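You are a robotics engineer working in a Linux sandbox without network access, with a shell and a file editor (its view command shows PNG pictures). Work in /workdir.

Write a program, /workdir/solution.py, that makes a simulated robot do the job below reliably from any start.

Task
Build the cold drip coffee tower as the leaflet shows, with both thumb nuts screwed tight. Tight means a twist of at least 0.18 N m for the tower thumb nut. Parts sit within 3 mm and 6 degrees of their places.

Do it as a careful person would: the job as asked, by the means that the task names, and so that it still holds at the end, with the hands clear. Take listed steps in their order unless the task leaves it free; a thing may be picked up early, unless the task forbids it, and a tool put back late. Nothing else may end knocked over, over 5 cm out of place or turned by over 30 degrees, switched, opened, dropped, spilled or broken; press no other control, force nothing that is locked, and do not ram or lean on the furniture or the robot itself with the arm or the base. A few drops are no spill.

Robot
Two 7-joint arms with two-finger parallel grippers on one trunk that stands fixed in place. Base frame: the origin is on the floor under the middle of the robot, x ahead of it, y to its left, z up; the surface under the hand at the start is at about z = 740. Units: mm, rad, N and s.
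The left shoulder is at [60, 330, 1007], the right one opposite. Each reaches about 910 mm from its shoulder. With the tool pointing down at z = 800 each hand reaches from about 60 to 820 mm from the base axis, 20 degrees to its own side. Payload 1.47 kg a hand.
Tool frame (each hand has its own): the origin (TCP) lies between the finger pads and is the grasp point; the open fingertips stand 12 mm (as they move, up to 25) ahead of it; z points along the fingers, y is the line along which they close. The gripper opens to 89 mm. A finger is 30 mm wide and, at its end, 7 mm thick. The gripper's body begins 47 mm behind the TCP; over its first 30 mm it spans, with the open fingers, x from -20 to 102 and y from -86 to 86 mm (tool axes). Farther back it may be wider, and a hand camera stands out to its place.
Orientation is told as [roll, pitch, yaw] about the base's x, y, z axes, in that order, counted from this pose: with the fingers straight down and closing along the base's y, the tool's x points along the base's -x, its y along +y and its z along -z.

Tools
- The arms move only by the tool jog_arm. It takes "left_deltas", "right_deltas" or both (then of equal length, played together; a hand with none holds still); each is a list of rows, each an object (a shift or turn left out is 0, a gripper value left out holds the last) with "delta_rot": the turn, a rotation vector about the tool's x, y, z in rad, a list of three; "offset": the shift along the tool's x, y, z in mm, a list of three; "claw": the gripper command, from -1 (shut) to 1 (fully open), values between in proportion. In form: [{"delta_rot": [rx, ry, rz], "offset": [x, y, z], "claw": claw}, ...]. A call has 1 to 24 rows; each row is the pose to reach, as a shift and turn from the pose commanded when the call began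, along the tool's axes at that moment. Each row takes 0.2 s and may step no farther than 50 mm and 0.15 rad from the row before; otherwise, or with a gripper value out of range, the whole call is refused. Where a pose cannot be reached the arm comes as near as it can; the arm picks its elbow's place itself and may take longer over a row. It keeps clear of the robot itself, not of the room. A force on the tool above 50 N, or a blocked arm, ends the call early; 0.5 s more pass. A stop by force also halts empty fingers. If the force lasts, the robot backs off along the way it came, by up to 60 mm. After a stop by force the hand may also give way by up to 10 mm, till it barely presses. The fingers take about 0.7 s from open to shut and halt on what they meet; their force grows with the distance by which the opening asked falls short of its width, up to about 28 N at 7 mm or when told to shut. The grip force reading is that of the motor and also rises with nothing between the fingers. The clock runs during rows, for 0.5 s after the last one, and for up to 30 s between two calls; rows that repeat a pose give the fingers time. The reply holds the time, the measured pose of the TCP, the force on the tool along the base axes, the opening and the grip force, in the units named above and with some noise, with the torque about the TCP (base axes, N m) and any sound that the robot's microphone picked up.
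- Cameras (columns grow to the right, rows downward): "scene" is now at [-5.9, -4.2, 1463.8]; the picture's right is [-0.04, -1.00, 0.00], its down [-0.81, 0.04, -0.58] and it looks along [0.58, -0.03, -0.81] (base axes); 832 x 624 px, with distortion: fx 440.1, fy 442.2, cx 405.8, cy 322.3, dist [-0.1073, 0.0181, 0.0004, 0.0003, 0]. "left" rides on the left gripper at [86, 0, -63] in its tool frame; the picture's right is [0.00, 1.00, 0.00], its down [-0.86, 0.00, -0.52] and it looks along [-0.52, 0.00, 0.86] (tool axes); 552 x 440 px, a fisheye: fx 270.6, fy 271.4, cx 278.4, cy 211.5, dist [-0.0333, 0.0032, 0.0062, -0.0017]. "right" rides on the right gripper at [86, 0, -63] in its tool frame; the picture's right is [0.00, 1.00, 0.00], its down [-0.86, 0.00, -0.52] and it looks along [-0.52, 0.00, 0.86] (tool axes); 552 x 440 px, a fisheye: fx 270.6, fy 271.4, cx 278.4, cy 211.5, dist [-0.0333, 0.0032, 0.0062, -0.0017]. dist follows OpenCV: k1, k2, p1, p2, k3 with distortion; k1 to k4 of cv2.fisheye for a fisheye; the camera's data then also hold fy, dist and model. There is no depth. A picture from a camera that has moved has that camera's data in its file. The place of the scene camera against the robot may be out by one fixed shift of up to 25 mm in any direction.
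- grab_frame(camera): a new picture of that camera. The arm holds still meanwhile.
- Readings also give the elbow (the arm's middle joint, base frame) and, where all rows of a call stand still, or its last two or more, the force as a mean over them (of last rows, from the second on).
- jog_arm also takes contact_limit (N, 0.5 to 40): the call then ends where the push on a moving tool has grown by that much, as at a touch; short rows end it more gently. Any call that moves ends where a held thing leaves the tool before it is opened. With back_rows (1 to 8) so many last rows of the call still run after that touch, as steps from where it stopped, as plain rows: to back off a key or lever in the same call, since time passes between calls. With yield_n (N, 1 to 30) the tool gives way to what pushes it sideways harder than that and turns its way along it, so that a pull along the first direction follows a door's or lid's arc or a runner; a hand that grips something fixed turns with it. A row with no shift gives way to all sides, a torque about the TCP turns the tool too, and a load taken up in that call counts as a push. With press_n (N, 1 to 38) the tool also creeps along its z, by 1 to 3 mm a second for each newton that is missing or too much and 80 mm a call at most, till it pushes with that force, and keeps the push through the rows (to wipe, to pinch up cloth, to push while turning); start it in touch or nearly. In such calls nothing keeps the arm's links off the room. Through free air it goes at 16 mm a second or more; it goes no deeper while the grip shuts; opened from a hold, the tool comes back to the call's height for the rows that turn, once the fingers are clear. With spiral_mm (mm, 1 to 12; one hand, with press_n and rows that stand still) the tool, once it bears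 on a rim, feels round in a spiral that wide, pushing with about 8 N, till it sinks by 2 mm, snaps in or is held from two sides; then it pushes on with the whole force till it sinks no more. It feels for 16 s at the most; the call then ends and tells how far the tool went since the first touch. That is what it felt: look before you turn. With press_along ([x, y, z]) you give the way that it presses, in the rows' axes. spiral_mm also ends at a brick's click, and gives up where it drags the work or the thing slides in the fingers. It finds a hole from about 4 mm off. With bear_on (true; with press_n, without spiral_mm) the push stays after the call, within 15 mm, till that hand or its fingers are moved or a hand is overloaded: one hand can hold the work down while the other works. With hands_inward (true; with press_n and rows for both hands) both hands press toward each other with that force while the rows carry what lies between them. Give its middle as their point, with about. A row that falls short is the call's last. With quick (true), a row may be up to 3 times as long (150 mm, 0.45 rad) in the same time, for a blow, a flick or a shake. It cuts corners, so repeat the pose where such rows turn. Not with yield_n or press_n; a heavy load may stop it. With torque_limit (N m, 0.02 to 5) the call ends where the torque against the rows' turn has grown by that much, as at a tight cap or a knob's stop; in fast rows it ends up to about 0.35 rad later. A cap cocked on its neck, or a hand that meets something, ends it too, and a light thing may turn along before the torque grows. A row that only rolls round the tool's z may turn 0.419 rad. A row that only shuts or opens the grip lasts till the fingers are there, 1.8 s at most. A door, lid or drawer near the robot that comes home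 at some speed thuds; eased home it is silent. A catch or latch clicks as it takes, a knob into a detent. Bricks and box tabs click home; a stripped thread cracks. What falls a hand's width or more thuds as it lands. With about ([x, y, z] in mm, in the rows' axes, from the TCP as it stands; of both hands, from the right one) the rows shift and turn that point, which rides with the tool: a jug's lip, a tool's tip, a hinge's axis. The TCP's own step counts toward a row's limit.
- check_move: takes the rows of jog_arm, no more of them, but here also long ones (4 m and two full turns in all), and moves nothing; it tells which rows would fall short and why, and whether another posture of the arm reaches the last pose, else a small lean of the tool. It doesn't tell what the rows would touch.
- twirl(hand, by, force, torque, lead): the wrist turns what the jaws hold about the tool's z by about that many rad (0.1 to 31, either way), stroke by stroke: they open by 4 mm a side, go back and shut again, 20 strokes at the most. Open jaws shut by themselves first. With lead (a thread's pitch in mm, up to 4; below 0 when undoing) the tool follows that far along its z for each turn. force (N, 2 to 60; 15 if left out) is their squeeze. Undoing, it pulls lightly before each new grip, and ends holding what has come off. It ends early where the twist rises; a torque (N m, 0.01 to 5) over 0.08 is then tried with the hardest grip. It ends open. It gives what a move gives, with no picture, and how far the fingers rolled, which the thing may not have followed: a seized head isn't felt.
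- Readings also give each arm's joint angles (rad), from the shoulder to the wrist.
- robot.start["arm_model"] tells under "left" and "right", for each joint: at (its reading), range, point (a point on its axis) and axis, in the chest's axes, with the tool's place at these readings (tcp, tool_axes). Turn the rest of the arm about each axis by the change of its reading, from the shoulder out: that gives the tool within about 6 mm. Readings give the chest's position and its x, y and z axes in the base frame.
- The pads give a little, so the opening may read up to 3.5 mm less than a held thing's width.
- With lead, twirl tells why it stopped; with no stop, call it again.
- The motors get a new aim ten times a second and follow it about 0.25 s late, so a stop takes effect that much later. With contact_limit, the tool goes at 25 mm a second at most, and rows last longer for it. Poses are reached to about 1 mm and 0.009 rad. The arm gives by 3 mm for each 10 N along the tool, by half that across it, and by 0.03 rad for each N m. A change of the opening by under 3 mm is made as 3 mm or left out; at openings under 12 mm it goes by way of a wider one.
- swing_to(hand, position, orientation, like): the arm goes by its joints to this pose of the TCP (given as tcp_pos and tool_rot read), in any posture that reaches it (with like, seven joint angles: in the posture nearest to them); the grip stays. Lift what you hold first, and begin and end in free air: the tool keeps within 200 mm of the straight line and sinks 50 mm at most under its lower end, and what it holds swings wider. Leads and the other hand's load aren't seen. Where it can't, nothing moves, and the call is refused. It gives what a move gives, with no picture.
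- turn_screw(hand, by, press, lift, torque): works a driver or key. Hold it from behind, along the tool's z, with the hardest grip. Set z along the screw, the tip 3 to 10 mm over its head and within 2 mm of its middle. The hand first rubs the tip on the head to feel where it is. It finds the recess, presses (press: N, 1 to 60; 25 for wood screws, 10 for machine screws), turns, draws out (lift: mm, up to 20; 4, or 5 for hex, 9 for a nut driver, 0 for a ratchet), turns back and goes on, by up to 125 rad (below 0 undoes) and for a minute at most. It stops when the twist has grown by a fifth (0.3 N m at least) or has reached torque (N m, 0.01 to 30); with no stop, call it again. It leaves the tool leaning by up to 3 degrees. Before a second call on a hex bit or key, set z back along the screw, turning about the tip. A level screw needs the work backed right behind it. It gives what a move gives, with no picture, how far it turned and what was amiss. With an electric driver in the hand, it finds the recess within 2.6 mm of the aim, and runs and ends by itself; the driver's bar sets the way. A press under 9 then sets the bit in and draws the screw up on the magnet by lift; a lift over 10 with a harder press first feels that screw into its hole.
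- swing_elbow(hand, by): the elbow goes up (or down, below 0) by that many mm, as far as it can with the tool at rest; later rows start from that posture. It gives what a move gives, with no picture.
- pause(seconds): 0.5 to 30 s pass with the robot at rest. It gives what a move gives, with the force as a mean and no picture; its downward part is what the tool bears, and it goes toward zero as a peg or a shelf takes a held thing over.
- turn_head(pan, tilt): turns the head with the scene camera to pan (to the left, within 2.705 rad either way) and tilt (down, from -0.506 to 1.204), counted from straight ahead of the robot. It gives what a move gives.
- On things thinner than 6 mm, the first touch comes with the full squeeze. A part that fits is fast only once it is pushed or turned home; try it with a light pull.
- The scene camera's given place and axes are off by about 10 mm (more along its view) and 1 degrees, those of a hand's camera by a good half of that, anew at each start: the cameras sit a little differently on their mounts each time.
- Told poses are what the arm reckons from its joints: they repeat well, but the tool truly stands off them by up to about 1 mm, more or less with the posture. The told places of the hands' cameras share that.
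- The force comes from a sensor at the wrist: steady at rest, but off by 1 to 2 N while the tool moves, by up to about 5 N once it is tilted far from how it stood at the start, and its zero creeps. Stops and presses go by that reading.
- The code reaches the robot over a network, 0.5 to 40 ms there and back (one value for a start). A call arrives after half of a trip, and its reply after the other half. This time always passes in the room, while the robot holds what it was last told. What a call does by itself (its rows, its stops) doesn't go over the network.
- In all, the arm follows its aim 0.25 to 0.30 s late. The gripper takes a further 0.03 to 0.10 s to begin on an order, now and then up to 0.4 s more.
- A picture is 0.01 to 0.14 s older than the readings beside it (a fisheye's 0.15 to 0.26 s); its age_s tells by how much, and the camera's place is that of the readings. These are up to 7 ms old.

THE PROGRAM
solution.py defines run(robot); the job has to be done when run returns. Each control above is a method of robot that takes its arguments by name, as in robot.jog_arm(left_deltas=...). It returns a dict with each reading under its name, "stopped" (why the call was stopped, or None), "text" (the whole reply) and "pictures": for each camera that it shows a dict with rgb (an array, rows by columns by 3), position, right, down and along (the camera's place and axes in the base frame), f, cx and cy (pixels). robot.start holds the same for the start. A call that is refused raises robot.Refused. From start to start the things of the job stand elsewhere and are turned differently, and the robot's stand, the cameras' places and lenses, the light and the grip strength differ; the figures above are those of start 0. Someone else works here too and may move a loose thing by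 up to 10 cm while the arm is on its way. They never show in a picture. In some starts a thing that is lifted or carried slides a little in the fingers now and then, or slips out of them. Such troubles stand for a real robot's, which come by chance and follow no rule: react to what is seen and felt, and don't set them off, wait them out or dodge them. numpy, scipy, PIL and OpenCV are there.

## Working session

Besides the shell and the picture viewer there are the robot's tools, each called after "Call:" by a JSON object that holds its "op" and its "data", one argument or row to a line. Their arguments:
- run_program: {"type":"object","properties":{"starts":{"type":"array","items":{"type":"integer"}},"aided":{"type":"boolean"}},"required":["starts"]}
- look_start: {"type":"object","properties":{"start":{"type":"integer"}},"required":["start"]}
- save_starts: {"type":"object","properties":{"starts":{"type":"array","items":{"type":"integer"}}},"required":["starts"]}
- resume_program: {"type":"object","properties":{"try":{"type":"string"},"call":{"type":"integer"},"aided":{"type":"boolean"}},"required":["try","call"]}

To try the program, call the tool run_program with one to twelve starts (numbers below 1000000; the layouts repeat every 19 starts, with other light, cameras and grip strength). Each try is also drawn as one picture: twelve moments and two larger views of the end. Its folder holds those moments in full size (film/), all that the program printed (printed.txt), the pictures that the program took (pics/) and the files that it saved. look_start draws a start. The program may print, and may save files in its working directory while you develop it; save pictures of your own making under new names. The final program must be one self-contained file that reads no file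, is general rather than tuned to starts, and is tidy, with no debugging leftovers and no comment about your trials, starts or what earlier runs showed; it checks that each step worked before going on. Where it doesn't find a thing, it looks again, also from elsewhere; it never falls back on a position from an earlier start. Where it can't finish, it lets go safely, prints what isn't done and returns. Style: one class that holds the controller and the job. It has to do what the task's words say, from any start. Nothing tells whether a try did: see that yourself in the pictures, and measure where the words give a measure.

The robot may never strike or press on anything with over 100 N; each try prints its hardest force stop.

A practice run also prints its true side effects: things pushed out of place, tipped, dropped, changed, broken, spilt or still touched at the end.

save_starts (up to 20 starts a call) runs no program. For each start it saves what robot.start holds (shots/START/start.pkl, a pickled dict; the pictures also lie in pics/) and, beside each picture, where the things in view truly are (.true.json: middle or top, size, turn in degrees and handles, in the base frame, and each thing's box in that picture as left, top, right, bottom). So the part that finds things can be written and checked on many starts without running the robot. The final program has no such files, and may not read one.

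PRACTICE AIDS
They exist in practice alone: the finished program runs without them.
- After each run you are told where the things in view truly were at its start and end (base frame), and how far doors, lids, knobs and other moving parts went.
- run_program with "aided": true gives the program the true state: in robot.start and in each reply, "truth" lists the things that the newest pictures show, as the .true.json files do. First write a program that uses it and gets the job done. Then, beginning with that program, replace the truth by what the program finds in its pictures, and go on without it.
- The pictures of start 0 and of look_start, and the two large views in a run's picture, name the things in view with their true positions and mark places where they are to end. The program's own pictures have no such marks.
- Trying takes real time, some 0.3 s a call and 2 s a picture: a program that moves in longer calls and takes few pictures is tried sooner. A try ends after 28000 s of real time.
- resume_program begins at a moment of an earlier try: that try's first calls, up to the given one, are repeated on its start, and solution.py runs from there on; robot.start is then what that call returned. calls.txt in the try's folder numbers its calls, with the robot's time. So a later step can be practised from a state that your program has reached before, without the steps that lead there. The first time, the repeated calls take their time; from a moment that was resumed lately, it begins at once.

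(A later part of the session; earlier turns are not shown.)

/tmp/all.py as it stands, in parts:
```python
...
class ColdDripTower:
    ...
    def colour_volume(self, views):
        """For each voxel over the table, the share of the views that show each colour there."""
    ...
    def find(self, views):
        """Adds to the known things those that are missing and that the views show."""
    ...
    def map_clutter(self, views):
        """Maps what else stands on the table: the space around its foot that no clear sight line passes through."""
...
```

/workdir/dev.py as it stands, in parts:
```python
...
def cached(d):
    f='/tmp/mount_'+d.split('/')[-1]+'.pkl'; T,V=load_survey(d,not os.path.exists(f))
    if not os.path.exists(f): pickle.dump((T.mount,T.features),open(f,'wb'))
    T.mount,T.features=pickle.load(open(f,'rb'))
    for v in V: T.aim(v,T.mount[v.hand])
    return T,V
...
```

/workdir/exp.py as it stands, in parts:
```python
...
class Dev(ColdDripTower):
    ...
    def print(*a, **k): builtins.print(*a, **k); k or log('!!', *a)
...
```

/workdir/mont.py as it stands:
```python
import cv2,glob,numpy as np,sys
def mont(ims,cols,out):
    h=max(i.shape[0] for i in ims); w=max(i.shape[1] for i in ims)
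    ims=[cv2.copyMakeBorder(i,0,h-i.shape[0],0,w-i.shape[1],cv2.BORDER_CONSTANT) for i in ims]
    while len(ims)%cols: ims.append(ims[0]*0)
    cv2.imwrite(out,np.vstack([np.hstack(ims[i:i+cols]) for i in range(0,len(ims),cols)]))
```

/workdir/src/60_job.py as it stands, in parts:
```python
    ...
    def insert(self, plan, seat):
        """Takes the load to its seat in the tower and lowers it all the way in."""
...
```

```bash
cd /workdir; cat src/55_track.py
```

```text
    # ------------------------------------------------------------------ keeping track

    def sweep(self, hand, shift):
        """Pictures of the table from those survey poses that a hand gets to."""
        views = []
        for pose in SURVEY:
            for extra in (0, 45):
                end = self.raised(self.sided(hand, np.add(pose, shift)), extra)
                path = self.route(hand, self.pose(hand), end, self.width(hand), self.obstacles(hand))
                if path:
                    self.go(hand, path)
                    views.append(self.look(hand))
                    break
        self.park(hand)
        return views

    def survey(self, seat=None):
        """Looks over the table, from new places each time, until it is known where every part is."""
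        views = []
        for shift in SURVEY_SHIFTS:
            for hand in SIDE:
                new = self.sweep(hand, shift)
                if not self.mount[hand].any():
                    self.calibrate(hand, new)
                views += new
            if self.tower:
                self.find_tower(views)
            for thing in self.loose():
                if self.measure(thing, views, 2.0, (3, 2)) < 0.85 * thing.score - 0.05:
                    self.things.remove(thing)
            if seat and self.missing(seat.kind) and self.sits(self.seat(seat.kind, seat.foot, seat.along), views):
                self.record(seat)
            self.find(views)
            self.tower = self.tower or self.known("base")
            error = np.median([self.lowest(thing) - self.table for thing in self.loose() + self.tower[:1]] or [0])
            self.table += error * (abs(error) > 4 and self.clutter is None)
            for thing in self.loose() + self.tower[:1]:
                self.settle(thing)
            if self.tower and not any(self.missing(kind) for kind, _, _ in STEPS):
                break
        if not self.tower:
            raise Trouble("the base was not found")
        if self.clutter is None:
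            self.map_clutter(views)

    def settle(self, thing):
        """Rids a measured pose of small errors, by laying the thing flat on what bears it."""
        lean = np.arccos(np.clip(thing.R[2, 2], -1, 1))
        if abs(lean - np.pi / 2) < 0.05 and thing.kind != "nozzle":
            middle = self.middle(thing)
            thing.R = self.turn(UP * np.arctan2(thing.R[1, 2], thing.R[0, 2])) @ self.turn([0, np.pi / 2, 0])
            thing.p += middle - self.middle(thing)
        elif lean < 0.02:
            thing.R = self.turn(UP * self.yaw(thing))
        floor = self.floor(self.middle(thing)[None], thing)[0] if thing.solids[0, 6] else self.table
        if abs(self.lowest(thing) - floor) < 4:
            thing.p[2] += floor - self.lowest(thing)

    def fit_tower(self, views, shift):
        """Fits the tower as a whole to the views, keeping its heights. Gives its edges' support."""
        others, heights = self.loose(), [thing.p[2] for thing in self.tower]
        self.fit(self.tower, views, [1e-4, 1e-4, 0.01 * shift, shift, shift, 0.3], (6, 4, 3, 2), others)
        for thing, height in zip(self.tower, heights):
            thing.p[2] = height
        return self.support(self.tower, views, others)[0]

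    def find_tower(self, views):
        """Follows the tower to where the views show it."""
        base = self.tower[0]
        if self.fit_tower(self.best_views(base, views, 7), 3.0) > 0.36:
            return
        guesses = self.flat_guesses("base", views) + [self.thing("base", base.p, base.R)]
        self.things.remove(base)
        best = max(guesses, key=lambda guess: self.measure(guess, views, 4.0, (4, 3, 2)))
        self.things.append(base)
        turn = (self.yaw(best) - self.yaw(base) + np.pi / 2) % np.pi - np.pi / 2
        for thing, moved in zip(self.tower, self.shifted(self.tower, best.p, self.yaw(base) + turn)):
            thing.p, thing.R = moved.p, moved.R
        self.fit_tower(self.best_views(base, views, 7), 3.0)

    def confirm(self, part, view):
        """Measures a part from close by."""
        if self.measure(part, [view], 4.0, (8, 5, 3, 2)) < 0.35:
            raise Trouble(f"the {part.kind} is no longer where it was")
        self.settle(part)

    def check_around(self, part, view):
        """Makes sure that the things near a part, as far as the view shows them, have not been moved."""
        for thing in self.loose():
            if np.linalg.norm(thing.p - part.p) < 260 and thing not in self.doubted:
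                others, trial = [other for other in self.things if other is not thing], self.thing(thing.kind, thing.p, thing.R)
                self.fit([trial], [view], [1e-4, 1e-4, 0.01, 1.5, 1.5, 0.5], (4, 3, 2), others)
                score, count = self.support([trial], [view], others)
                if score < 0.25 and count > 0.5 * len(self.outline(thing, view.eye, 4.0)[0]):
                    self.doubted.append(thing)
                    raise Trouble(f"the {thing.kind} is no longer where it was")

    def gauge(self, view):
        """Measures how the load sits in the fingers, where it may have slid or turned."""
        load, pose = self.load, self.pose(self.load.hand)
        tool, part, others = self.axes(pose), load.thing, self.tower
        shifts = np.mgrid[-14:15, :1, -14:15].reshape(3, -1).T @ tool.T
        slid = []
        for angle in np.linspace(-0.4, 0.4, 17):
            turn, grip = self.turn(tool[:, 1] * angle), pose[:3] + 15 * tool[:, 2]
            trial = self.thing(part.kind, turn @ (part.p - grip) + grip, turn @ part.R)
            scores = self.edge_scores(trial, shifts, [view])
            trial.p, trial.score = trial.p + shifts[scores.argmax()], scores.max()
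            slid.append(trial)
        kept, slid = self.thing(part.kind, part.p, part.R), max(slid, key=lambda trial: trial.score)
        self.fit([kept], [view], [0.004, 0.004, 0.004, 1.0, 0.5, 0.7], (4, 3, 2, 1.5), others, tool)
        self.fit([slid], [view], [0.004, 0.04, 0.004, 1.0, 0.5, 1.0], (4, 3, 2, 1.5), others, tool)
        kept.score, slid.score = self.support([kept], [view], others)[0], self.support([slid], [view], others)[0]
        best = slid if kept.score < 0.75 * slid.score else kept
        if best.score < 0.25:
            raise Trouble(f"the {part.kind} does not sit in the fingers as it should")
        part.p, part.R = best.p, best.R
        load.p, load.R = tool.T @ (part.p - pose[:3]), tool.T @ part.R

    def sight(self, seat, views):
        """Measures where a seat is, on the tower as a whole and then on the thing that takes the part."""
        if self.fit_tower(views, 3.0) < 0.25:
            raise Trouble("the tower is no longer where it was")
        holder, height = seat.holder, seat.holder.p[2]
        others = [thing for thing in self.things if thing is not holder]
        self.fit([holder], views, [1e-4, 1e-4, 1e-4 if holder.solids[0, 6] else 0.01, 0.8, 0.8, 0.3], (3, 2, 1.5), others)
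        holder.p[2] = height
        seat.p[:2], seat.R = (holder.p + seat.along * holder.R[:, 0])[:2], self.tower[0].R

    def sits(self, seat, views):
        """Whether the views show a part at its final place in a seat."""
        home = np.r_[seat.p[:2], self.table + seat.foot]
        part = self.thing(seat.kind, home, seat.R)
        views = self.best_views(part, views, 7)
        self.fit([part], views, [0.02, 0.02, 0.01, 1.5, 1.5, 1.5], (5, 3, 2), self.tower)
        return self.support([part], views, self.tower)[0] > 0.3 and np.linalg.norm(part.p - home) < 3.0 and part.R[2, 2] > np.cos(0.1)

    def record(self, seat):
        """Enters the part of a seat as built in."""
        seat = self.seat(seat.kind, seat.foot, seat.along)
        part = self.thing(seat.kind, np.r_[seat.p[:2], self.table + seat.foot], seat.R)
        self.things.append(part)
        self.tower.append(part)
```

```bash
cd /workdir; cat src/60_job.py src/99_tail.py; cat exp.py; cat build.sh ed.py
```

```text
    # ------------------------------------------------------------------ handling parts

    def pick(self, plan):
        hand, part = plan.hand, plan.part
        self.go(hand, self.way(hand, self.raised(plan.pick, HOVER)))
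        self.set_fingers(hand, plan.opening)
        part.p, part.R = plan.stance.p, plan.stance.R
        view = self.look(hand)
        self.confirm(part, view)
        self.check_around(part, view)
        pose = self.holding(hand, plan.grasp, part, [plan.spin])[0]
        self.go(hand, [self.raised(pose, HOVER - 5)])
        if self.go(hand, [pose], 4.0, touch=6.0):
            raise Trouble(f"the fingers met something on the way to the {part.kind}")
        self.set_fingers(hand, 0)
        short = (pose - self.pose(hand))[:3] @ self.axes(pose) * [1, 0, 1]
        self.load = Record(hand=hand, thing=part, R=plan.grasp.R, p=plan.grasp.p + short)
        if not self.holds():
            raise Trouble(f"the fingers missed the {part.kind}")
        self.lift(hand, HOVER, 14.0)

    def over(self, seat, foot):
        """The pose of the tool that holds its load upright over a seat, with the foot at that height."""
        hand, part = self.load.hand, self.load.thing
        upright = self.turn(np.cross(part.R[:, 2], UP) / np.sinc(np.arccos(min(part.R[2, 2], 1)) / np.pi))
        twist = 0 if part.solids[0, 6] else (self.yaw(seat) - self.yaw(part) + np.pi / 2) % np.pi - np.pi / 2
        R = self.turn(UP * twist) @ upright @ self.axes(self.pose(hand))
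        return self.pose_of(hand, np.r_[seat.p[:2], foot] - R @ self.load.p, R)

    def sink(self, foot, step):
        """Lowers the load until its foot is at that height or it meets something. Tells whether it met something."""
        depth = self.load.thing.p[2] - foot
        count = int(np.ceil(depth / step / 22))
        return any(self.lift(self.load.hand, -depth / count, step, TOUCH * (1 + (step > 2))) for _ in range(count))

    def side_looks(self, hand):
        """Pictures from either side of where the hand is, as far as it has room, to see past its load."""
        here, views = self.pose(hand), []
        bodies = self.obstacles(hand, self.load.thing)
        for side in (-1, 1):
            there = here + np.r_[side * 45 * self.axes(here)[:2, 1], 0, 0, 0, 0]
            if (self.room(self.between([here, there], 15, 1), self.width(hand), bodies, self.load).min() > 8
                    and np.isfinite(self.strain(hand, there[None], bodies)[0])):
                self.go(hand, [there], 30.0)
                views.append(self.look(hand))
                if self.load.thing.solids[0, 6]:
                    break
        self.go(hand, [here], 30.0)
        return views

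    def aim_at(self, seat):
        """Brings the load just over a seat, looking and correcting until little is left to correct."""
        hand = self.load.hand
        views = self.side_looks(hand) if seat.kind in ON_RODS else []
        for _ in range(4):
            views.append(self.look(hand))
            self.gauge(views[-1])
            self.sight(seat, views)
            here, pose = self.pose(hand), self.over(seat, seat.entry + 7)
            bodies = self.obstacles(hand, self.load.thing)
            if self.room(self.raised(pose, np.linspace(0, seat.p[2] - seat.entry - 7, 8)), self.width(hand), bodies).min() < -2:
                raise Trouble(f"the {seat.kind} has slid too far to be set in")
            if self.go(hand, [np.r_[pose[:2], max(here[2], pose[2]), pose[3:]], pose], 5.0, touch=8.0):
                raise Trouble(f"the {seat.kind} met something over its seat")
            if np.linalg.norm((pose - here)[:3]) < 2:
                return

    def work_in(self, seat):
        """Lowers the load into its seat, feeling around for the way on where it catches. Tells whether it got home."""
        hand, part, home = self.load.hand, self.load.thing, seat.p[2]
        deepest, misses = np.inf, 0
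        while misses < len(PECKS):
            if home + 14 < part.p[2] < seat.entry - 14 and not misses:
                self.sink(home + 7, 4.0)
            else:
                self.sink(max(home - 2.5, part.p[2] - 21), 1.0)
            inside = part.p[2] < seat.entry - 3
            if inside and part.p[2] < home + (3.0 if misses > 1 else 1.8):
                return True
            if part.p[2] < deepest - 1.5:
                deepest, misses, aim = part.p[2], 0, self.raised(self.pose(hand), 3.0)
            else:
                twist = 0 if part.solids[0, 6] else 0.012 * (0, 1, -1)[misses % 3]
                self.go(hand, [np.r_[self.pose(hand)[:2], aim[2:]], aim + np.r_[PECKS[misses], 0, twist, 0, 0] * (0.5 if inside else 1)], 5.0)
                misses += 1
        return False

    def insert(self, plan, seat):
        """Takes the load to its seat in the tower and lowers it all the way in."""
        hand, part = plan.hand, plan.part
        path = self.way(hand, self.raised(plan.place, plan.rise))
        if len(path) > 1 and np.allclose(path[-2][:2], path[-1][:2]):
            path.pop()
        self.go(hand, path, 30.0)
        for _ in range(2):
            self.aim_at(seat)
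            if self.work_in(seat):
                return
            self.lift(hand, seat.entry + GAP - part.p[2], 5.0)
        raise Trouble(f"the {part.kind} does not go into its seat")

    def let_go(self):
        load, self.load = self.load, None
        self.set_fingers(load.hand, 2 * SHAPES[load.thing.kind].band[0] + RELEASE)

    def draw_back(self, hand, rise):
        """Raises the open hand off a part. Gives a picture taken on the way."""
        self.lift(hand, min(rise, 35.0), 8.0)
        view = self.look(hand)
        if rise > 35:
            self.lift(hand, rise - 35)
        return view

    def tighten(self, plan):
        """Runs the nut down its thread, with the tool set upright on it, until the twist has twice risen to the torque."""
        hand, tight = plan.hand, 0
        start = np.r_[self.middle(plan.part)[:2], plan.place[2], self.pose(hand)[3], 0, 0]
        self.go(hand, [start], 5.0)
        for _ in range(10):
            left = self.pose(hand)[2] - start[2] + THREAD_LENGTH
            by, lead = (min(2 * np.pi * left / THREAD_PITCH, 31.0), THREAD_PITCH) if left > 1.5 else (20.0, 0)
            self.note(self.robot.twirl(hand=hand, by=by, force=15, torque=NUT_TORQUE, lead=lead))
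            tight = tight + 1 if "torque asked for" in (self.reading["stopped"] or "") else 0
            if tight == 2:
                return True
        return False

    def set_down(self, spots):
        """Stands the load on the table at the first of these spots that it can be taken to."""
        hand, part = self.load.hand, self.load.thing
        width, bodies = self.width(hand), self.obstacles(hand, part)
        for spot in spots:
            places = self.holding(hand, self.load, spot, self.spins(spot))
            cost = self.rate(hand, self.raised(places, 1.0), HOVER, [(width, bodies), (width + RELEASE, bodies + [spot])])
            above = self.raised(places[(cost + 0.1 * np.abs(places[:, 3] - self.pose(hand)[3])).argmin()], HOVER)
            path = np.isfinite(cost.min()) and self.route(hand, self.pose(hand), above, width, bodies, self.load)
            if path:
                self.go(hand, path, 30.0)
                self.gauge(self.look(hand))
                self.go(hand, [self.over(spot, self.table + HOVER - 5)])
                if self.sink(self.table + 7, 4.0):
                    self.lift(hand, HOVER)
                    continue
                self.sink(self.table - 2.5, 1.0)
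                self.let_go()
                view = self.draw_back(hand, HOVER)
                part.p[2], part.R = self.table, spot.R
                self.confirm(part, view)
                self.park(hand)
                return
        raise Trouble(f"there is no place to set the {part.kind} down")

    def relocate(self, part, seat=None, keep_off=()):
        """Moves a part to a free spot; with a seat, to one from which it can be taken there. Tells whether it did."""
        for rider in self.riders(part) if part.kind == "plate" else ():
            if not self.relocate(rider, keep_off=keep_off):
                return False
        for spot in self.free_spots(part, keep_off):
            pose, plan = (part.p, part.R), self.plan([part], spot)
            part.p, part.R = spot.p, spot.R
            fine = plan and (seat is None or self.plan([part], seat))
            part.p, part.R = pose
            if fine:
                self.pick(plan)
                self.set_down([spot])
                return True
        return False

    def make_way(self, seat):
        """Moves one thing so that a part for the seat can be taken there: what stands on it, itself or a neighbour."""
        parts = self.loose(seat.kind)
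        for part in parts:
            if part.kind == "plate" and self.riders(part) and self.relocate(self.riders(part)[0]):
                return
        for part in parts:
            if self.relocate(part, seat):
                return
        nearby = [(self.distance(self.middle(thing)[None], parts, 200.0)[0], i, thing) for i, thing in enumerate(self.loose())
                  if SHAPES[thing.kind].band and thing not in parts]
        if not any(self.relocate(thing) for gap, _, thing in sorted(nearby)[:3] if gap < 110):
            raise Trouble(f"no {seat.kind} can be taken to its seat")

    def drag_base(self):
        """Pulls the base toward the robot by one of its rods, after clearing its way."""
        for pull in self.pulls()[:12]:
            plan = self.plan_pull(pull)
            if plan and all(self.relocate(thing, keep_off=pull.swept) for thing in pull.blockers):
                break
        else:
            raise Trouble("the base can't be brought within reach")
        hand, base = plan.hand, self.tower[0]
        self.go(hand, self.way(hand, self.raised(plan.pose, plan.rise)))
        self.set_fingers(hand, 38)
        rod = self.seat("post", SLAB, pull.along)
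        before = rod.p.copy()
        self.sight(rod, [self.look(hand)])
        pose = plan.pose + np.r_[rod.p - before, 0, 0, 0]
        if self.go(hand, [self.raised(pose, plan.rise), pose], 5.0, touch=6.0):
            raise Trouble("the fingers met something on the way down the rod")
        self.set_fingers(hand, 0)
        self.go(hand, [pose + np.r_[pull.shift, 0, 0, 0]], 5.0, touch=25.0)
        self.set_fingers(hand, 38)
        end = pull.swept[-1]
        for thing, moved in zip(self.tower, self.shifted(self.tower, end.p, self.yaw(end))):
            thing.p, thing.R = moved.p, moved.R
        self.lift(hand, plan.rise, 12.0)
        self.park(hand)
        self.survey()

    # ------------------------------------------------------------------ the job

    def install(self, kind, foot, along):
        """Carries out one step of the leaflet."""
        for _ in range(4):
            if not self.in_reach(self.tower[0]) and not any(thing.kind in ON_RODS for thing in self.tower):
                self.drag_base()
        seat = self.seat(kind, foot, along)
        if not self.loose(kind):
            raise Trouble(f"no {kind} was found")
        for _ in range(6):
            plan = self.plan([part for part in self.loose(kind) if kind != "plate" or not self.riders(part)], seat)
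            if plan:
                break
            self.make_way(seat)
        else:
            raise Trouble(f"no {kind} can be taken to its seat")
        self.pick(plan)
        self.insert(plan, seat)
        self.let_go()
        self.things.remove(plan.part)
        tight = kind != "nut" or self.tighten(plan)
        view = self.draw_back(plan.hand, plan.rise + THREAD_LENGTH)
        if not (tight and self.sits(seat, [view])):
            raise Trouble(f"the {kind} does not sit as it should")
        self.record(seat)
        self.park(plan.hand)

    def clear_hands(self):
        """Sets down what is held and parks both hands."""
        if self.load is not None:
            hand, part = self.load.hand, self.load.thing
            if self.holds():
                if self.distance(np.r_[part.p[:2], self.table][None], self.tower[:1])[0] < 40:
                    self.lift(hand, max(self.table + ROD_TOP + GAP - part.p[2], 5.0), 10.0)
                self.set_down(self.free_spots(part))
            else:
                self.let_go()
                self.things.remove(part)
        for hand in SIDE:
            if self.route(hand, self.pose(hand), self.sided(hand, PARK), self.width(hand), self.obstacles(hand)) is None:
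                self.lift(hand, max(self.table + 300 - self.pose(hand)[2], 20.0), 10.0)
            self.park(hand)

    def unfold(self):
        """Takes both arms from where they start to where they park."""
        for hand in SIDE:
            self.lift(hand, self.table + PARK[2] - self.pose(hand)[2])
        for hand in SIDE:
            self.swing(hand, self.sided(hand, PARK))

    def build(self):
        """Works through the leaflet. After each setback it frees its hands and looks over the table again."""
        steps = [(kind, foot, along) for kind, foot, places in STEPS for along in places]
        setbacks, sure = np.zeros(len(steps) + 1, int), bool(self.tower)
        while len(self.tower) <= len(steps) and setbacks.max() < 6:
            step = max(len(self.tower) - 1, 0)
            try:
                if sure:
                    self.install(*steps[step])
                else:
                    self.clear_hands()
                    self.survey(self.tower and self.seat(*steps[step]))
                    sure = True
            except (Trouble, self.robot.Refused) as trouble:
                print(f"Setback: {trouble}")
                setbacks[step] += 1
                sure = False
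        try:
            self.clear_hands()
        except (Trouble, self.robot.Refused) as trouble:
            print(f"The hands could not be parked: {trouble}")
        left = [kind for kind, _, _ in steps[max(len(self.tower) - 1, 0):]]
        print("Not built in: " + ", ".join(left) if left else "The tower is built and both nuts are tight.")


def run(robot):
    tower = ColdDripTower(robot)
    tower.unfold()
    tower.build()

# ======================= development only =======================
import os, pickle, sys, time, traceback
FAST = True
class Counter:
    def __init__(s, robot, n): s._r, s.n, s.start, s.Refused = robot, n, robot.start, robot.Refused
    def __getattr__(s, name):
        f = getattr(s._r, name)
        def call(**kw):
            s.n += 1
            r = f(**kw); s.last = r
            if name == 'check_move': LOG.write(f"   #{s.n} check {r['text'][:150]!r}\n")
            elif name != 'grab_frame':
                h = kw.get('hand') or [k for k in kw if k.endswith('_deltas')][0][:-7]
                LOG.write(f"   #{s.n} {name} {h[0]} t{r['t']:.0f} {r[h+'_tcp_pos']} {r[h+'_tool_rot']} F{r[h+'_contact_force']} w{r[h+'_grip_width']} {kw.get('contact_limit','')} {(r['stopped'] or '')[:60]}"+(f" q{r[h+'_joint angles']}" if name=='swing_to' or not kw.get('contact_limit') else '')+"\n")
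            else: s.pics = s.__dict__.get('pics', 0) + 1; LOG.write(f"   #{s.n} pic {kw['camera']} no.{s.pics}\n")
            LOG.flush()
            return r
        return call
def log(*a): LOG.write(' '.join(map(str, a)) + '\n'); LOG.flush()
def plain(x):
    if isinstance(x, Record): return {'__rec__': {k: plain(v) for k, v in vars(x).items()}}
    return x
STATE = ('mount', 'table', 'top', 'clutter', 'features')
def dump(T):
    return dict({k: getattr(T, k) for k in STATE}, arms={h: vars(a) for h, a in T.arms.items()}, things=[vars(t) for t in T.things], tower=[T.things.index(t) for t in T.tower])
def restore(T, d):
    for k in STATE: setattr(T, k, d[k])
    T.arms = {h: Record(**a) for h, a in d['arms'].items()}; T.things = [Record(**t) for t in d['things']]; T.tower = [T.things[i] for i in d['tower']]
def short(t): return f"{t.kind}{np.round(t.p,1)}t{np.degrees(np.arccos(np.clip(t.R[2,2],-1,1))):.1f}"
class Dev(ColdDripTower):
    def install(s, kind, foot, along):
        log(f"== {kind} {foot} {along} call {s.robot.n} real {time.time()-T0:.0f}"); print(kind, end=' ')
        d = dump(s)
        if os.path.exists('clutter.pkl'): d['clutter'] = None
        else: pickle.dump(s.clutter.astype(np.float32) if s.clutter is not None else None, open('clutter.pkl', 'wb')); d['clutter'] = None
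        pickle.dump(d, open(f'state_{s.robot.n}.pkl', 'wb'))
        super().install(kind, foot, along)
    def survey(s, *a):
        log('== survey', s.robot.n); super().survey(*a); log('found', ' '.join(f"{short(t)}s{getattr(t,'score',0):.2f}" for t in s.things), 'missing', [k for k in SHAPES if s.missing(k)], s.table)
    def pick(s, p):
        s.before = None
        log(f"pick {p.hand} {short(p.part)} tilt {np.degrees(p.grasp.tilt):.0f} grasp {p.grasp.p.round(1)} open {p.opening} pick {p.pick.round(2)} place {p.place.round(2)}"); super().pick(p)
    def support(s, things, views, others=()):
        r = super().support(things, views, others); who = sys._getframe(1).f_code.co_name
        if who == 'measure': who = sys._getframe(2).f_code.co_name
        if who in ('confirm', 'gauge', 'fit_tower', 'sits', 'moved_near'): log(f"  {who} {short(things[0])} s{r[0]:.2f} n{r[1]}")
        return r
    def look(s, hand):
        v = super().look(hand)
        if s.tower: pickle.dump(dict(things=[vars(t).copy() for t in s.things], mount=s.mount, opening=v.opening, tower=[s.things.index(t) for t in s.tower]), open(f'look_{s.robot.pics}.pkl', 'wb'))
        return v
    def gauge(s, view):
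        a = s.load.p.copy(); super().gauge(view); log(f"  load {s.load.p.round(1)} change {(s.load.p-a).round(1)}")
    def sight(s, seat, views):
        super().sight(seat, views); log(f"  seat {seat.p.round(1)} yaw {s.yaw(seat):.3f}")
    def sink(s, foot, step):
        r = super().sink(foot, step); log(f"  sink to {foot:.1f} -> {s.load.thing.p.round(1)} {r}"); return r
    def tighten(s, plan):
        return True if FAST else super().tighten(plan)
    def sits(s, seat, views):
        if FAST and seat.kind == 'nut': seat = Record(**dict(vars(seat), foot=seat.foot + 7))
        r = super().sits(seat, views); return r
    def clear_hands(s):
        log('== clear', s.robot.n); super().clear_hands()
def run(robot):
    global LOG, T0, print
    LOG, T0 = open('log.txt', 'w'), time.time(); np.set_printoptions(suppress=True, linewidth=200)
    import builtins
    def print(*a, **k): builtins.print(*a, **k); k or log('!!', *a)
    try:
        if 'arm_model' in robot.start and robot.start['t'] == 0: T = Dev(Counter(robot, 0)); T.unfold(); T.build()
        else:
            d, n = open('/workdir/resume.txt').read().split(); st = pickle.load(open(f'/workdir/runs/{d}/state_{n}.pkl', 'rb'))
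            st['clutter'] = pickle.load(open(f'/workdir/runs/{d}/clutter.pkl', 'rb'))
            robot.start = dict(pickle.load(open('/workdir/shots/0/start.pkl', 'rb')), **robot.start)
            T = Dev(Counter(robot, int(n))); restore(T, st); T.build()
    except Exception:
        log(traceback.format_exc()); raise
    log('real', time.time() - T0)
#!/bin/bash
cd /workdir; cat src/*.py > solution.py; [ "$1" = exp ] && cat exp.py >> solution.py; python -m py_compile solution.py && wc -l solution.py
def edit(f,*pairs):
    f='/workdir/'+f; s=open(f).read()
    for a,b in pairs:
        if isinstance(a,tuple):
            i=s.index(a[0]); a=s[i:s.index(a[1],i)] if a[1] else s[i:]
        assert s.count(a)==1,(f,s.count(a),a[:70])
        s=s.replace(a,b)
    open(f,'w').write(s)
```

```bash
cd /workdir; ls -la --time-style=full-iso runs | tail -12; for d in runs/019_*; do echo $d; ls -la --time-style=full-iso $d/pics | sed -n '4p;$p'; tail -1 $d/log.txt; done; grep -n -E "^(==|!!|pick)" runs/019_start1/log.txt | cut -c1-220
```

```text
drwxr-xr-x  4 agent agent 4096 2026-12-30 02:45:13.413136603 +0000 011_start0
drwxr-xr-x  4 agent agent 4096 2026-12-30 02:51:32.385152587 +0000 012_start0
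drwxr-xr-x  4 agent agent 4096 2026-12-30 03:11:00.237201845 +0000 013_start0
drwxr-xr-x  4 agent agent 4096 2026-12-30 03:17:34.149218460 +0000 014_start0
drwxr-xr-x  4 agent agent 4096 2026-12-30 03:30:51.345252084 +0000 015_start0
drwxr-xr-x  4 agent agent 4096 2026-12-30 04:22:58.149383968 +0000 016_start0
drwxr-xr-x  3 agent agent 4096 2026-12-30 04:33:57.465411776 +0000 017_start0
drwxr-xr-x  4 agent agent 4096 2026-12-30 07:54:02.089918111 +0000 018_start0
drwxr-xr-x  4 agent agent 4096 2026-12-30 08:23:52.241993617 +0000 019_start1
drwxr-xr-x  4 agent agent 4096 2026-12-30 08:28:23.834005072 +0000 019_start11
drwxr-xr-x  4 agent agent 4096 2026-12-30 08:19:38.957982934 +0000 019_start14
drwxr-xr-x  4 agent agent 4096 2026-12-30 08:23:31.497992742 +0000 019_start3
runs/019_start1
-rw-r--r-- 1 agent agent    270 1970-01-01 00:00:00.000000000 +0000 000_left.json
-rw-r--r-- 1 agent agent 305389 1970-01-01 00:00:00.000000000 +0000 653_right.png
real 1360.2279465198517
runs/019_start11
-rw-r--r-- 1 agent agent    269 1970-01-01 00:00:00.000000000 +0000 000_left.json
-rw-r--r-- 1 agent agent 405260 1970-01-01 00:00:00.000000000 +0000 689_left.png
real 1624.6748533248901
runs/019_start14
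-rw-r--r-- 1 agent agent    272 1970-01-01 00:00:00.000000000 +0000 000_left.json
-rw-r--r-- 1 agent agent 301110 1970-01-01 00:00:00.000000000 +0000 568_left.png
real 1106.2088327407837
runs/019_start3
-rw-r--r-- 1 agent agent    270 1970-01-01 00:00:00.000000000 +0000 000_left.json
-rw-r--r-- 1 agent agent 296682 1970-01-01 00:00:00.000000000 +0000 590_right.png
real 1341.93913936615
5:== clear 4
6:== survey 4
44:== beaker 16 0 call 40 real 124
46:pick right beaker[741.4 -90.1 740. ]t0.0 tilt 12 grasp [ 1.3  0.  56.7] open 72 pick [737.33 -99.79 795.71   1.18   0.21   0.  ] place [ 621.41 -150.63  811.71    3.14    0.21    0.  ]
104:== funnel 65 0 call 71 real 223
106:pick left funnel[834.1  96.7 740. ]t0.0 tilt 35 grasp [16.3  0.  31.5] open 72 pick [829.49  95.82 775.19   0.2    0.61   0.  ] place [ 605.67 -150.82  840.19   -0.      0.61   -0.  ]
141:== post 22 -66.0 call 93 real 274
146:pick right post[557.   59.1 750. ]t0.0 tilt 35 grasp [28.5  0.  70.8] open 38 pick [547.38  73.47 824.39   5.3    0.61   0.  ] place [ 599.87 -201.79  836.39    5.3     0.61   -0.  ]
187:== post 22 66.0 call 122 real 359
189:pick right post[440.7   6.9 740. ]t0.0 tilt 35 grasp [28.5  0.  70.8] open 38 pick [452.87  19.05 814.39   3.93   0.61   0.  ] place [603.76 -68.27 836.38   5.1    0.61  -0.  ]
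232:== plate 97 0 call 149 real 453
234:pick right plate[563.6 125.  740. ]t0.0 tilt 0 grasp [-15.   0.  25.] open 70 pick [563.89 140.04 765.01   4.69  -0.     0.  ] place [ 610.54 -134.92  862.      4.71    0.     -0.  ]
244:!! Setback: the plate slipped out of the fingers
245:== clear 158
249:== survey 161
289:== plate 97 0 call 197 real 543
291:pick right plate[ 673.5 -507.1  740. ]t0.0 tilt 0 grasp [-15.   0.  25.] open 70 pick [ 677.93 -492.77  765.01    4.41   -0.      0.  ] place [ 610.76 -135.56  862.01    4.71   -0.      0.  ]
300:!! Setback: the plate slipped out of the fingers
301:== clear 205
305:== survey 208
345:== plate 97 0 call 244 real 636
347:pick right plate[ 672.5 -507.3  740. ]t0.0 tilt 0 grasp [-15.   0.  25.] open 70 pick [ 676.73 -492.92  765.01    4.43   -0.      0.  ] place [ 610.74 -135.66  862.01    4.71   -0.      0.  ]
391:== cup 99 0 call 272 real 707
393:pick right cup[ 457.5 -496.3  740. ]t0.0 tilt 0 grasp [ 0.   0.  45.5] open 66 pick [ 457.5  -496.34  785.45    2.16   -0.      0.  ] place [ 610.09 -150.34  884.45    2.15    0.     -0.  ]
427:== basket 114 0 call 293 real 755
429:pick right basket[ 424.2 -406.9  740. ]t0.0 tilt 0 grasp [ 0.   0.  52.7] open 66 pick [ 424.2  -406.87  792.65    3.93   -0.      0.  ] place [ 609.83 -150.13  906.65    3.92   -0.     -0.  ]
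464:== spreader 145 0 call 314 real 801
466:pick right spreader[ 496.  -634.4  740. ]t0.0 tilt 0 grasp [ 0.   0.  31.7] open 66 pick [ 495.96 -634.38  771.65    2.55   -0.      0.  ] place [ 610.2  -151.2   916.65    2.55    0.     -0.  ]
499:== post 107 -66.0 call 334 real 845
501:pick right post[392.6 215.7 740. ]t0.0 tilt 0 grasp [ 0.   0.  80.8] open 38 pick [392.59 215.66 820.77   4.12  -0.     0.  ] place [ 610.57 -216.71  927.77    4.12   -0.     -0.  ]
541:== post 107 66.0 call 359 real 922
543:pick right post[510.1  -6.5 740. ]t0.0 tilt 0 grasp [ 0.   0.  80.8] open 38 pick [510.09  -6.5  820.77   4.32  -0.     0.  ] place [610.82 -84.69 927.77   4.32  -0.    -0.  ]
585:== plate 182 0 call 385 real 992
587:pick right plate[566.8   5.6 740. ]t0.0 tilt 0 grasp [ 0.  0. 25.] open 70 pick [566.8    5.64 765.01   4.6   -0.     0.  ] place [ 610.12 -150.84  947.01    4.71   -0.     -0.  ]
592:!! Setback: the plate is no longer where it was
593:== clear 389
596:== survey 391
635:== plate 182 0 call 427 real 1070
637:pick right plate[566.3   6.3 740. ]t0.0 tilt 0 grasp [ 0.  0. 25.] open 70 pick [566.29   6.31 765.01   4.59  -0.     0.  ] place [ 610.93 -150.44  947.01    4.71   -0.      0.  ]
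642:!! Setback: the plate is no longer where it was
643:== clear 431
646:== survey 433
685:== plate 182 0 call 469 real 1141
687:pick right plate[566.    6.2 740. ]t0.0 tilt 0 grasp [ 0.  0. 25.] open 70 pick [566.     6.17 765.01   4.59  -0.     0.  ] place [ 611.02 -150.48  947.01    4.71   -0.      0.  ]
692:!! Setback: the plate is no longer where it was
693:== clear 473
696:== survey 475
735:== plate 182 0 call 511 real 1209
737:pick right plate[566.4   6.5 740. ]t0.0 tilt 0 grasp [ 0.  0. 25.] open 70 pick [566.36   6.54 765.01   4.59  -0.     0.  ] place [ 610.8  -150.81  947.01    4.71   -0.      0.  ]
742:!! Setback: the plate is no longer where it was
743:== clear 515
746:== survey 517
785:== plate 182 0 call 553 real 1280
787:pick right plate[566.    6.4 740. ]t0.0 tilt 0 grasp [ 0.  0. 25.] open 70 pick [565.99   6.4  765.01   4.59  -0.     0.  ] place [ 610.86 -150.47  947.01    4.71   -0.      0.  ]
792:!! Setback: the plate is no longer where it was
793:== clear 557
796:== survey 559
835:== plate 182 0 call 595 real 1347
837:pick right plate[566.2   6.  740. ]t0.0 tilt 0 grasp [ 0.  0. 25.] open 70 pick [566.17   5.99 765.01   4.59  -0.     0.  ] place [ 610.72 -150.76  947.01    4.71   -0.      0.  ]
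842:!! Setback: the plate is no longer where it was
843:== clear 599
846:!! Not built in: plate, nut, nut, nozzle, flask, lid
```

```bash
cd /workdir; cat dev.py st.py ov.py ov2.py; ls runs/019_start1 | head -30
```

```text
import glob,json,pickle,time,sys,os
src=''.join(open(f).read() for f in sorted(glob.glob('/workdir/src/*.py')))
exec(compile(src,'/tmp/all.py','exec')); open('/tmp/all.py','w').write(src)
from mont import mont
np.set_printoptions(precision=2,suppress=True,linewidth=200)
class Fake:
    def __init__(s,st): s.start=pickle.load(open(f'/workdir/shots/{st%19}/start.pkl','rb'))
def pic(f):
    c=json.load(open(f[:-4]+'.json')); c['rgb']=cv2.imread(f)[...,::-1].copy(); return f.split('_')[-1][:-4],c
DIRS=[f'runs/009_start{i}' for i in range(12)]+['runs/008_start14']
def load_survey(d,calib=True,skip=4,n=16):
    T=ColdDripTower(Fake(int(d.split('start')[-1])))
    V=[T.view(*pic(f),88.9) for f in sorted(glob.glob(d+'/pics/*.png'))[skip:skip+n]]
    if calib:
        for h in SIDE: T.calibrate(h,[v for v in V if v.hand==h])
    return T,V
def draw(T,v,things,sc=3,crop=None,occ=()):
    im=cv2.resize(v.rgb[...,::-1],None,fx=sc,fy=sc,interpolation=cv2.INTER_CUBIC); U=[]
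    for t in things:
        P,_=T.outline(t,v.eye,3.0 if sc>1.9 else 4.0); P=P[~T.hidden(v.eye,P,[v.fingers]+[o for o in list(things)+list(occ) if o is not t],-0.2)]
        for u in (T.project(v,P)+0.5)*sc-0.5: cv2.circle(im,tuple(np.round(u*16).astype(int).tolist()),12,(0,255,0),-1,cv2.LINE_AA,4); U.append(u)
    if crop:
        c=np.mean(U,0) if U else np.array(im.shape[1::-1])/2
        im=cv2.getRectSubPix(im,(crop,crop),(float(round(c[0])),float(round(c[1]))))
    return cv2.rotate(im,cv2.ROTATE_180)
AB={'amber filter cup':'cup','beaker funnel':'funnel','blue water flask':'flask','brass drip nozzle':'nozzle','coffee beaker':'beaker','drip tower base':'base','mesh basket':'basket','spreader lid':'spreader','tower plate':'plate','tower post':'post','tower thumb nut':'nut','wooden flask lid':'lid','drilled wooden block':'block'}
def truth(d):
    out=[]
    for t in json.load(open(d+'/truth.json'))['truth']:
        if t['name'] in AB and not any(o['kind']==AB[t['name']] and np.linalg.norm(np.subtract(o['centre'],t['centre']))<4 for o in out): out.append(dict(t,kind=AB[t['name']]))
    return out
def cached(d):
    f='/tmp/mount_'+d.split('/')[-1]+'.pkl'; T,V=load_survey(d,not os.path.exists(f))
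    if not os.path.exists(f): pickle.dump((T.mount,T.features),open(f,'wb'))
    T.mount,T.features=pickle.load(open(f,'rb'))
    for v in V: T.aim(v,T.mount[v.hand])
    return T,V
def from_truth(T,t):
    R=T.turn(UP*np.radians(t['yaw'])); return T.thing(t['kind'],np.array(t['centre'][:2]+[t['foot_top_z'][0]]),R)
def tiltof(t): return np.degrees(np.arccos(np.clip(t.R[2,2],-1,1)))
def desc(T,t): m=T.middle(t); return f"{t.kind}({m[0]:.0f},{m[1]:.0f},z{T.lowest(t):.0f},t{tiltof(t):.0f} s{getattr(t,'score',0):.2f})"
def compare(T,d):
    tr=truth(d); used=set(); msg=[]
    for t in tr:
        c=[(np.linalg.norm((T.middle(x)-t['centre'])[:2])+0.5*abs(T.lowest(x)-t['foot_top_z'][0]),i) for i,x in enumerate(T.things) if x.kind==t['kind']]
        e,i=min(c) if c else (999,-1)
        if e<(9 if t['tilt'] else 5) and (abs(tiltof(T.things[i])-t['tilt'])<8 or abs(180-tiltof(T.things[i])-t['tilt'])<8 and t['kind'] in REVERSIBLE): used.add(i)
        else: msg.append(f"MISS {t['kind']}{t['centre']}t{t['tilt']}")
    return msg,[x for i,x in enumerate(T.things) if i not in used]

def world(d):
    T=ColdDripTower(Fake(int(d.split('start')[-1]))); T.things,T.top,T.clutter=pickle.load(open('/tmp/things_'+d.split('/')[-1]+'.pkl','rb')); return T
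import sys,glob,re,numpy as np
for d in sorted(glob.glob(f'runs/{sys.argv[1]}_*')):
    L=open(d+'/log.txt').read().split('\n'); out=[]; cur=None
    for l in L:
        if l.startswith('pick'):
            w=l.split(); cur=dict(n=w[2].split('[')[0][:4]+':'+w[1][0]+re.search(r'tilt (\S+)',l)[1],sinks=0,x=''); out.append(cur)
        elif cur is None: continue
        elif l.startswith('  sink'): cur['sinks']+=1
        elif l.startswith('  load'):
            c=np.array(re.search(r'change \[(.*)\]',l)[1].split(),float)
            if np.abs(c).max()>1.8: cur['x']+=f' slid{c.tolist()}'
        elif l.startswith('  sits') or l.startswith('  confirm') or l.startswith('  fit_tower'):
            s=float(re.search(r' s(\S+)',l[10:])[1])
            if s<.4: cur['x']+=f' {l.split()[0][:4]}{s}'
        elif l.startswith('!!'): cur['x']+=' !!'+l[12:42]
    print(d[5:],L[-2][:10],' '.join(c['n']+(f"*{c['sinks']}" if c['sinks']>4 else '')+(f"<{c['x'].strip()}>" if c['x'] else '') for c in out))
from dev import *
def looked(d,n):
    f=sorted(glob.glob(f'{d}/pics/*.png'))[2+n]; st=pickle.load(open(f'{d}/look_{n}.pkl','rb'))
    T=ColdDripTower(Fake(0)); T.mount=st['mount']; T.things=[Record(**t) for t in st['things']]; T.tower=[T.things[i] for i in st['tower']]
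    for t in T.things: t.solids=SHAPES[t.kind].solids
    v=T.view(*pic(f),st['opening']); F=v.fingers
    part=min(T.loose(),key=lambda t:np.linalg.norm(T.middle(t)-F.p))
    pose=T.pose_of(v.hand,F.p,F.R); T.pose=lambda h:pose.copy()
    T.load=Record(hand=v.hand,thing=part,R=F.R.T@part.R,p=F.R.T@(part.p-F.p))
    return T,v,part
def near(T,v,things,at,sc=4,crop=440):
    im=draw(T,v,things,sc); c=(T.project(v,at[None])[0]+.5)*sc; c=np.array(im.shape[1::-1])-c
    return cv2.getRectSubPix(im,(crop,crop),(float(round(c[0])),float(round(c[1]))))
if __name__=='__main__':
    d=glob.glob(f'runs/{sys.argv[1]}*')[0]; sc=float(sys.argv[2]); ims=[]
    for n in map(int,sys.argv[3:]):
        T,v,part=looked(d,n); im=near(T,v,[part]+T.tower,T.middle(part),sc); cv2.putText(im,f'{n} {part.kind}',(5,20),0,.6,(0,0,255),2); ims.append(im)
    while len(ims)%3 and len(ims)>3: ims.append(ims[0]*0)
    cv2.imwrite('/tmp/o.png',np.vstack([np.hstack(ims[i:i+3]) for i in range(0,len(ims),3)]))
from ov import *
d=glob.glob(f'runs/{sys.argv[1]}*')[0]; sc=float(sys.argv[2]); ims=[]
for n in map(int,sys.argv[3:]):
    T,v,part=looked(d,n); im=draw(T,v,T.things,sc); cv2.putText(im,f'{n} {part.kind}',(5,20),0,.6,(0,0,255),2); ims.append(im)
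k=2 if sc>0.9 else 3
while len(ims)%k and len(ims)>k: ims.append(ims[0]*0)
cv2.imwrite('/tmp/o.png',np.vstack([np.hstack(ims[i:i+k]) for i in range(0,len(ims),k)]))
calls.txt
clutter.pkl
film
film.png
log.txt
look_100.pkl
look_101.pkl
look_102.pkl
look_103.pkl
look_104.pkl
look_105.pkl
look_106.pkl
look_107.pkl
look_108.pkl
look_109.pkl
look_110.pkl
look_111.pkl
look_112.pkl
look_113.pkl
look_114.pkl
look_115.pkl
look_116.pkl
look_117.pkl
look_118.pkl
look_119.pkl
look_120.pkl
look_121.pkl
look_122.pkl
look_123.pkl
look_124.pkl
```

```bash
cd /workdir; export OMP_NUM_THREADS=1; cat t8.py; free -m; cat > /tmp/m.py <<'E'
import sys; sys.path.insert(0,'/workdir')
from dev import *
import resource
def rss(): return resource.getrusage(resource.RUSAGE_SELF).ru_maxrss//1024
print(rss()); t=time.time()
T,V=cached('runs/009_start1'); print('views',rss(),time.time()-t)
vol=T.colour_volume(V); print('vol',rss(),time.time()-t); del vol
T.find(V); print('find',rss(),time.time()-t)
T.map_clutter(V); print('clutter',rss(),time.time()-t)
E
python /tmp/m.py
```

```text
from dev import *
for d in [DIRS[int(a)] for a in sys.argv[1:]] or DIRS:
    T,V=cached(d); t0=time.time()
    T.find(V); T.map_clutter(V)
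    msg,extra=compare(T,d); w=min(T.things,key=lambda t:t.score)
    print(d[9:],f'{time.time()-t0:.0f}s',msg,[desc(T,x) for x in extra if x.kind not in('rack','block','nut')],[k for k in SHAPES if T.missing(k)],'worst',desc(T,w),flush=True)
    pickle.dump((T.things,T.top,T.clutter),open('/tmp/things_'+d.split('/')[-1]+'.pkl','wb'))
               total        used        free      shared  buff/cache   available
Mem:            3984         268        3801          13          77        3716
Swap:              0           0           0
92
views 201 0.3723623752593994
vol 571 5.930975437164307
find 647 22.728827714920044
clutter 647 23.00396490097046
```

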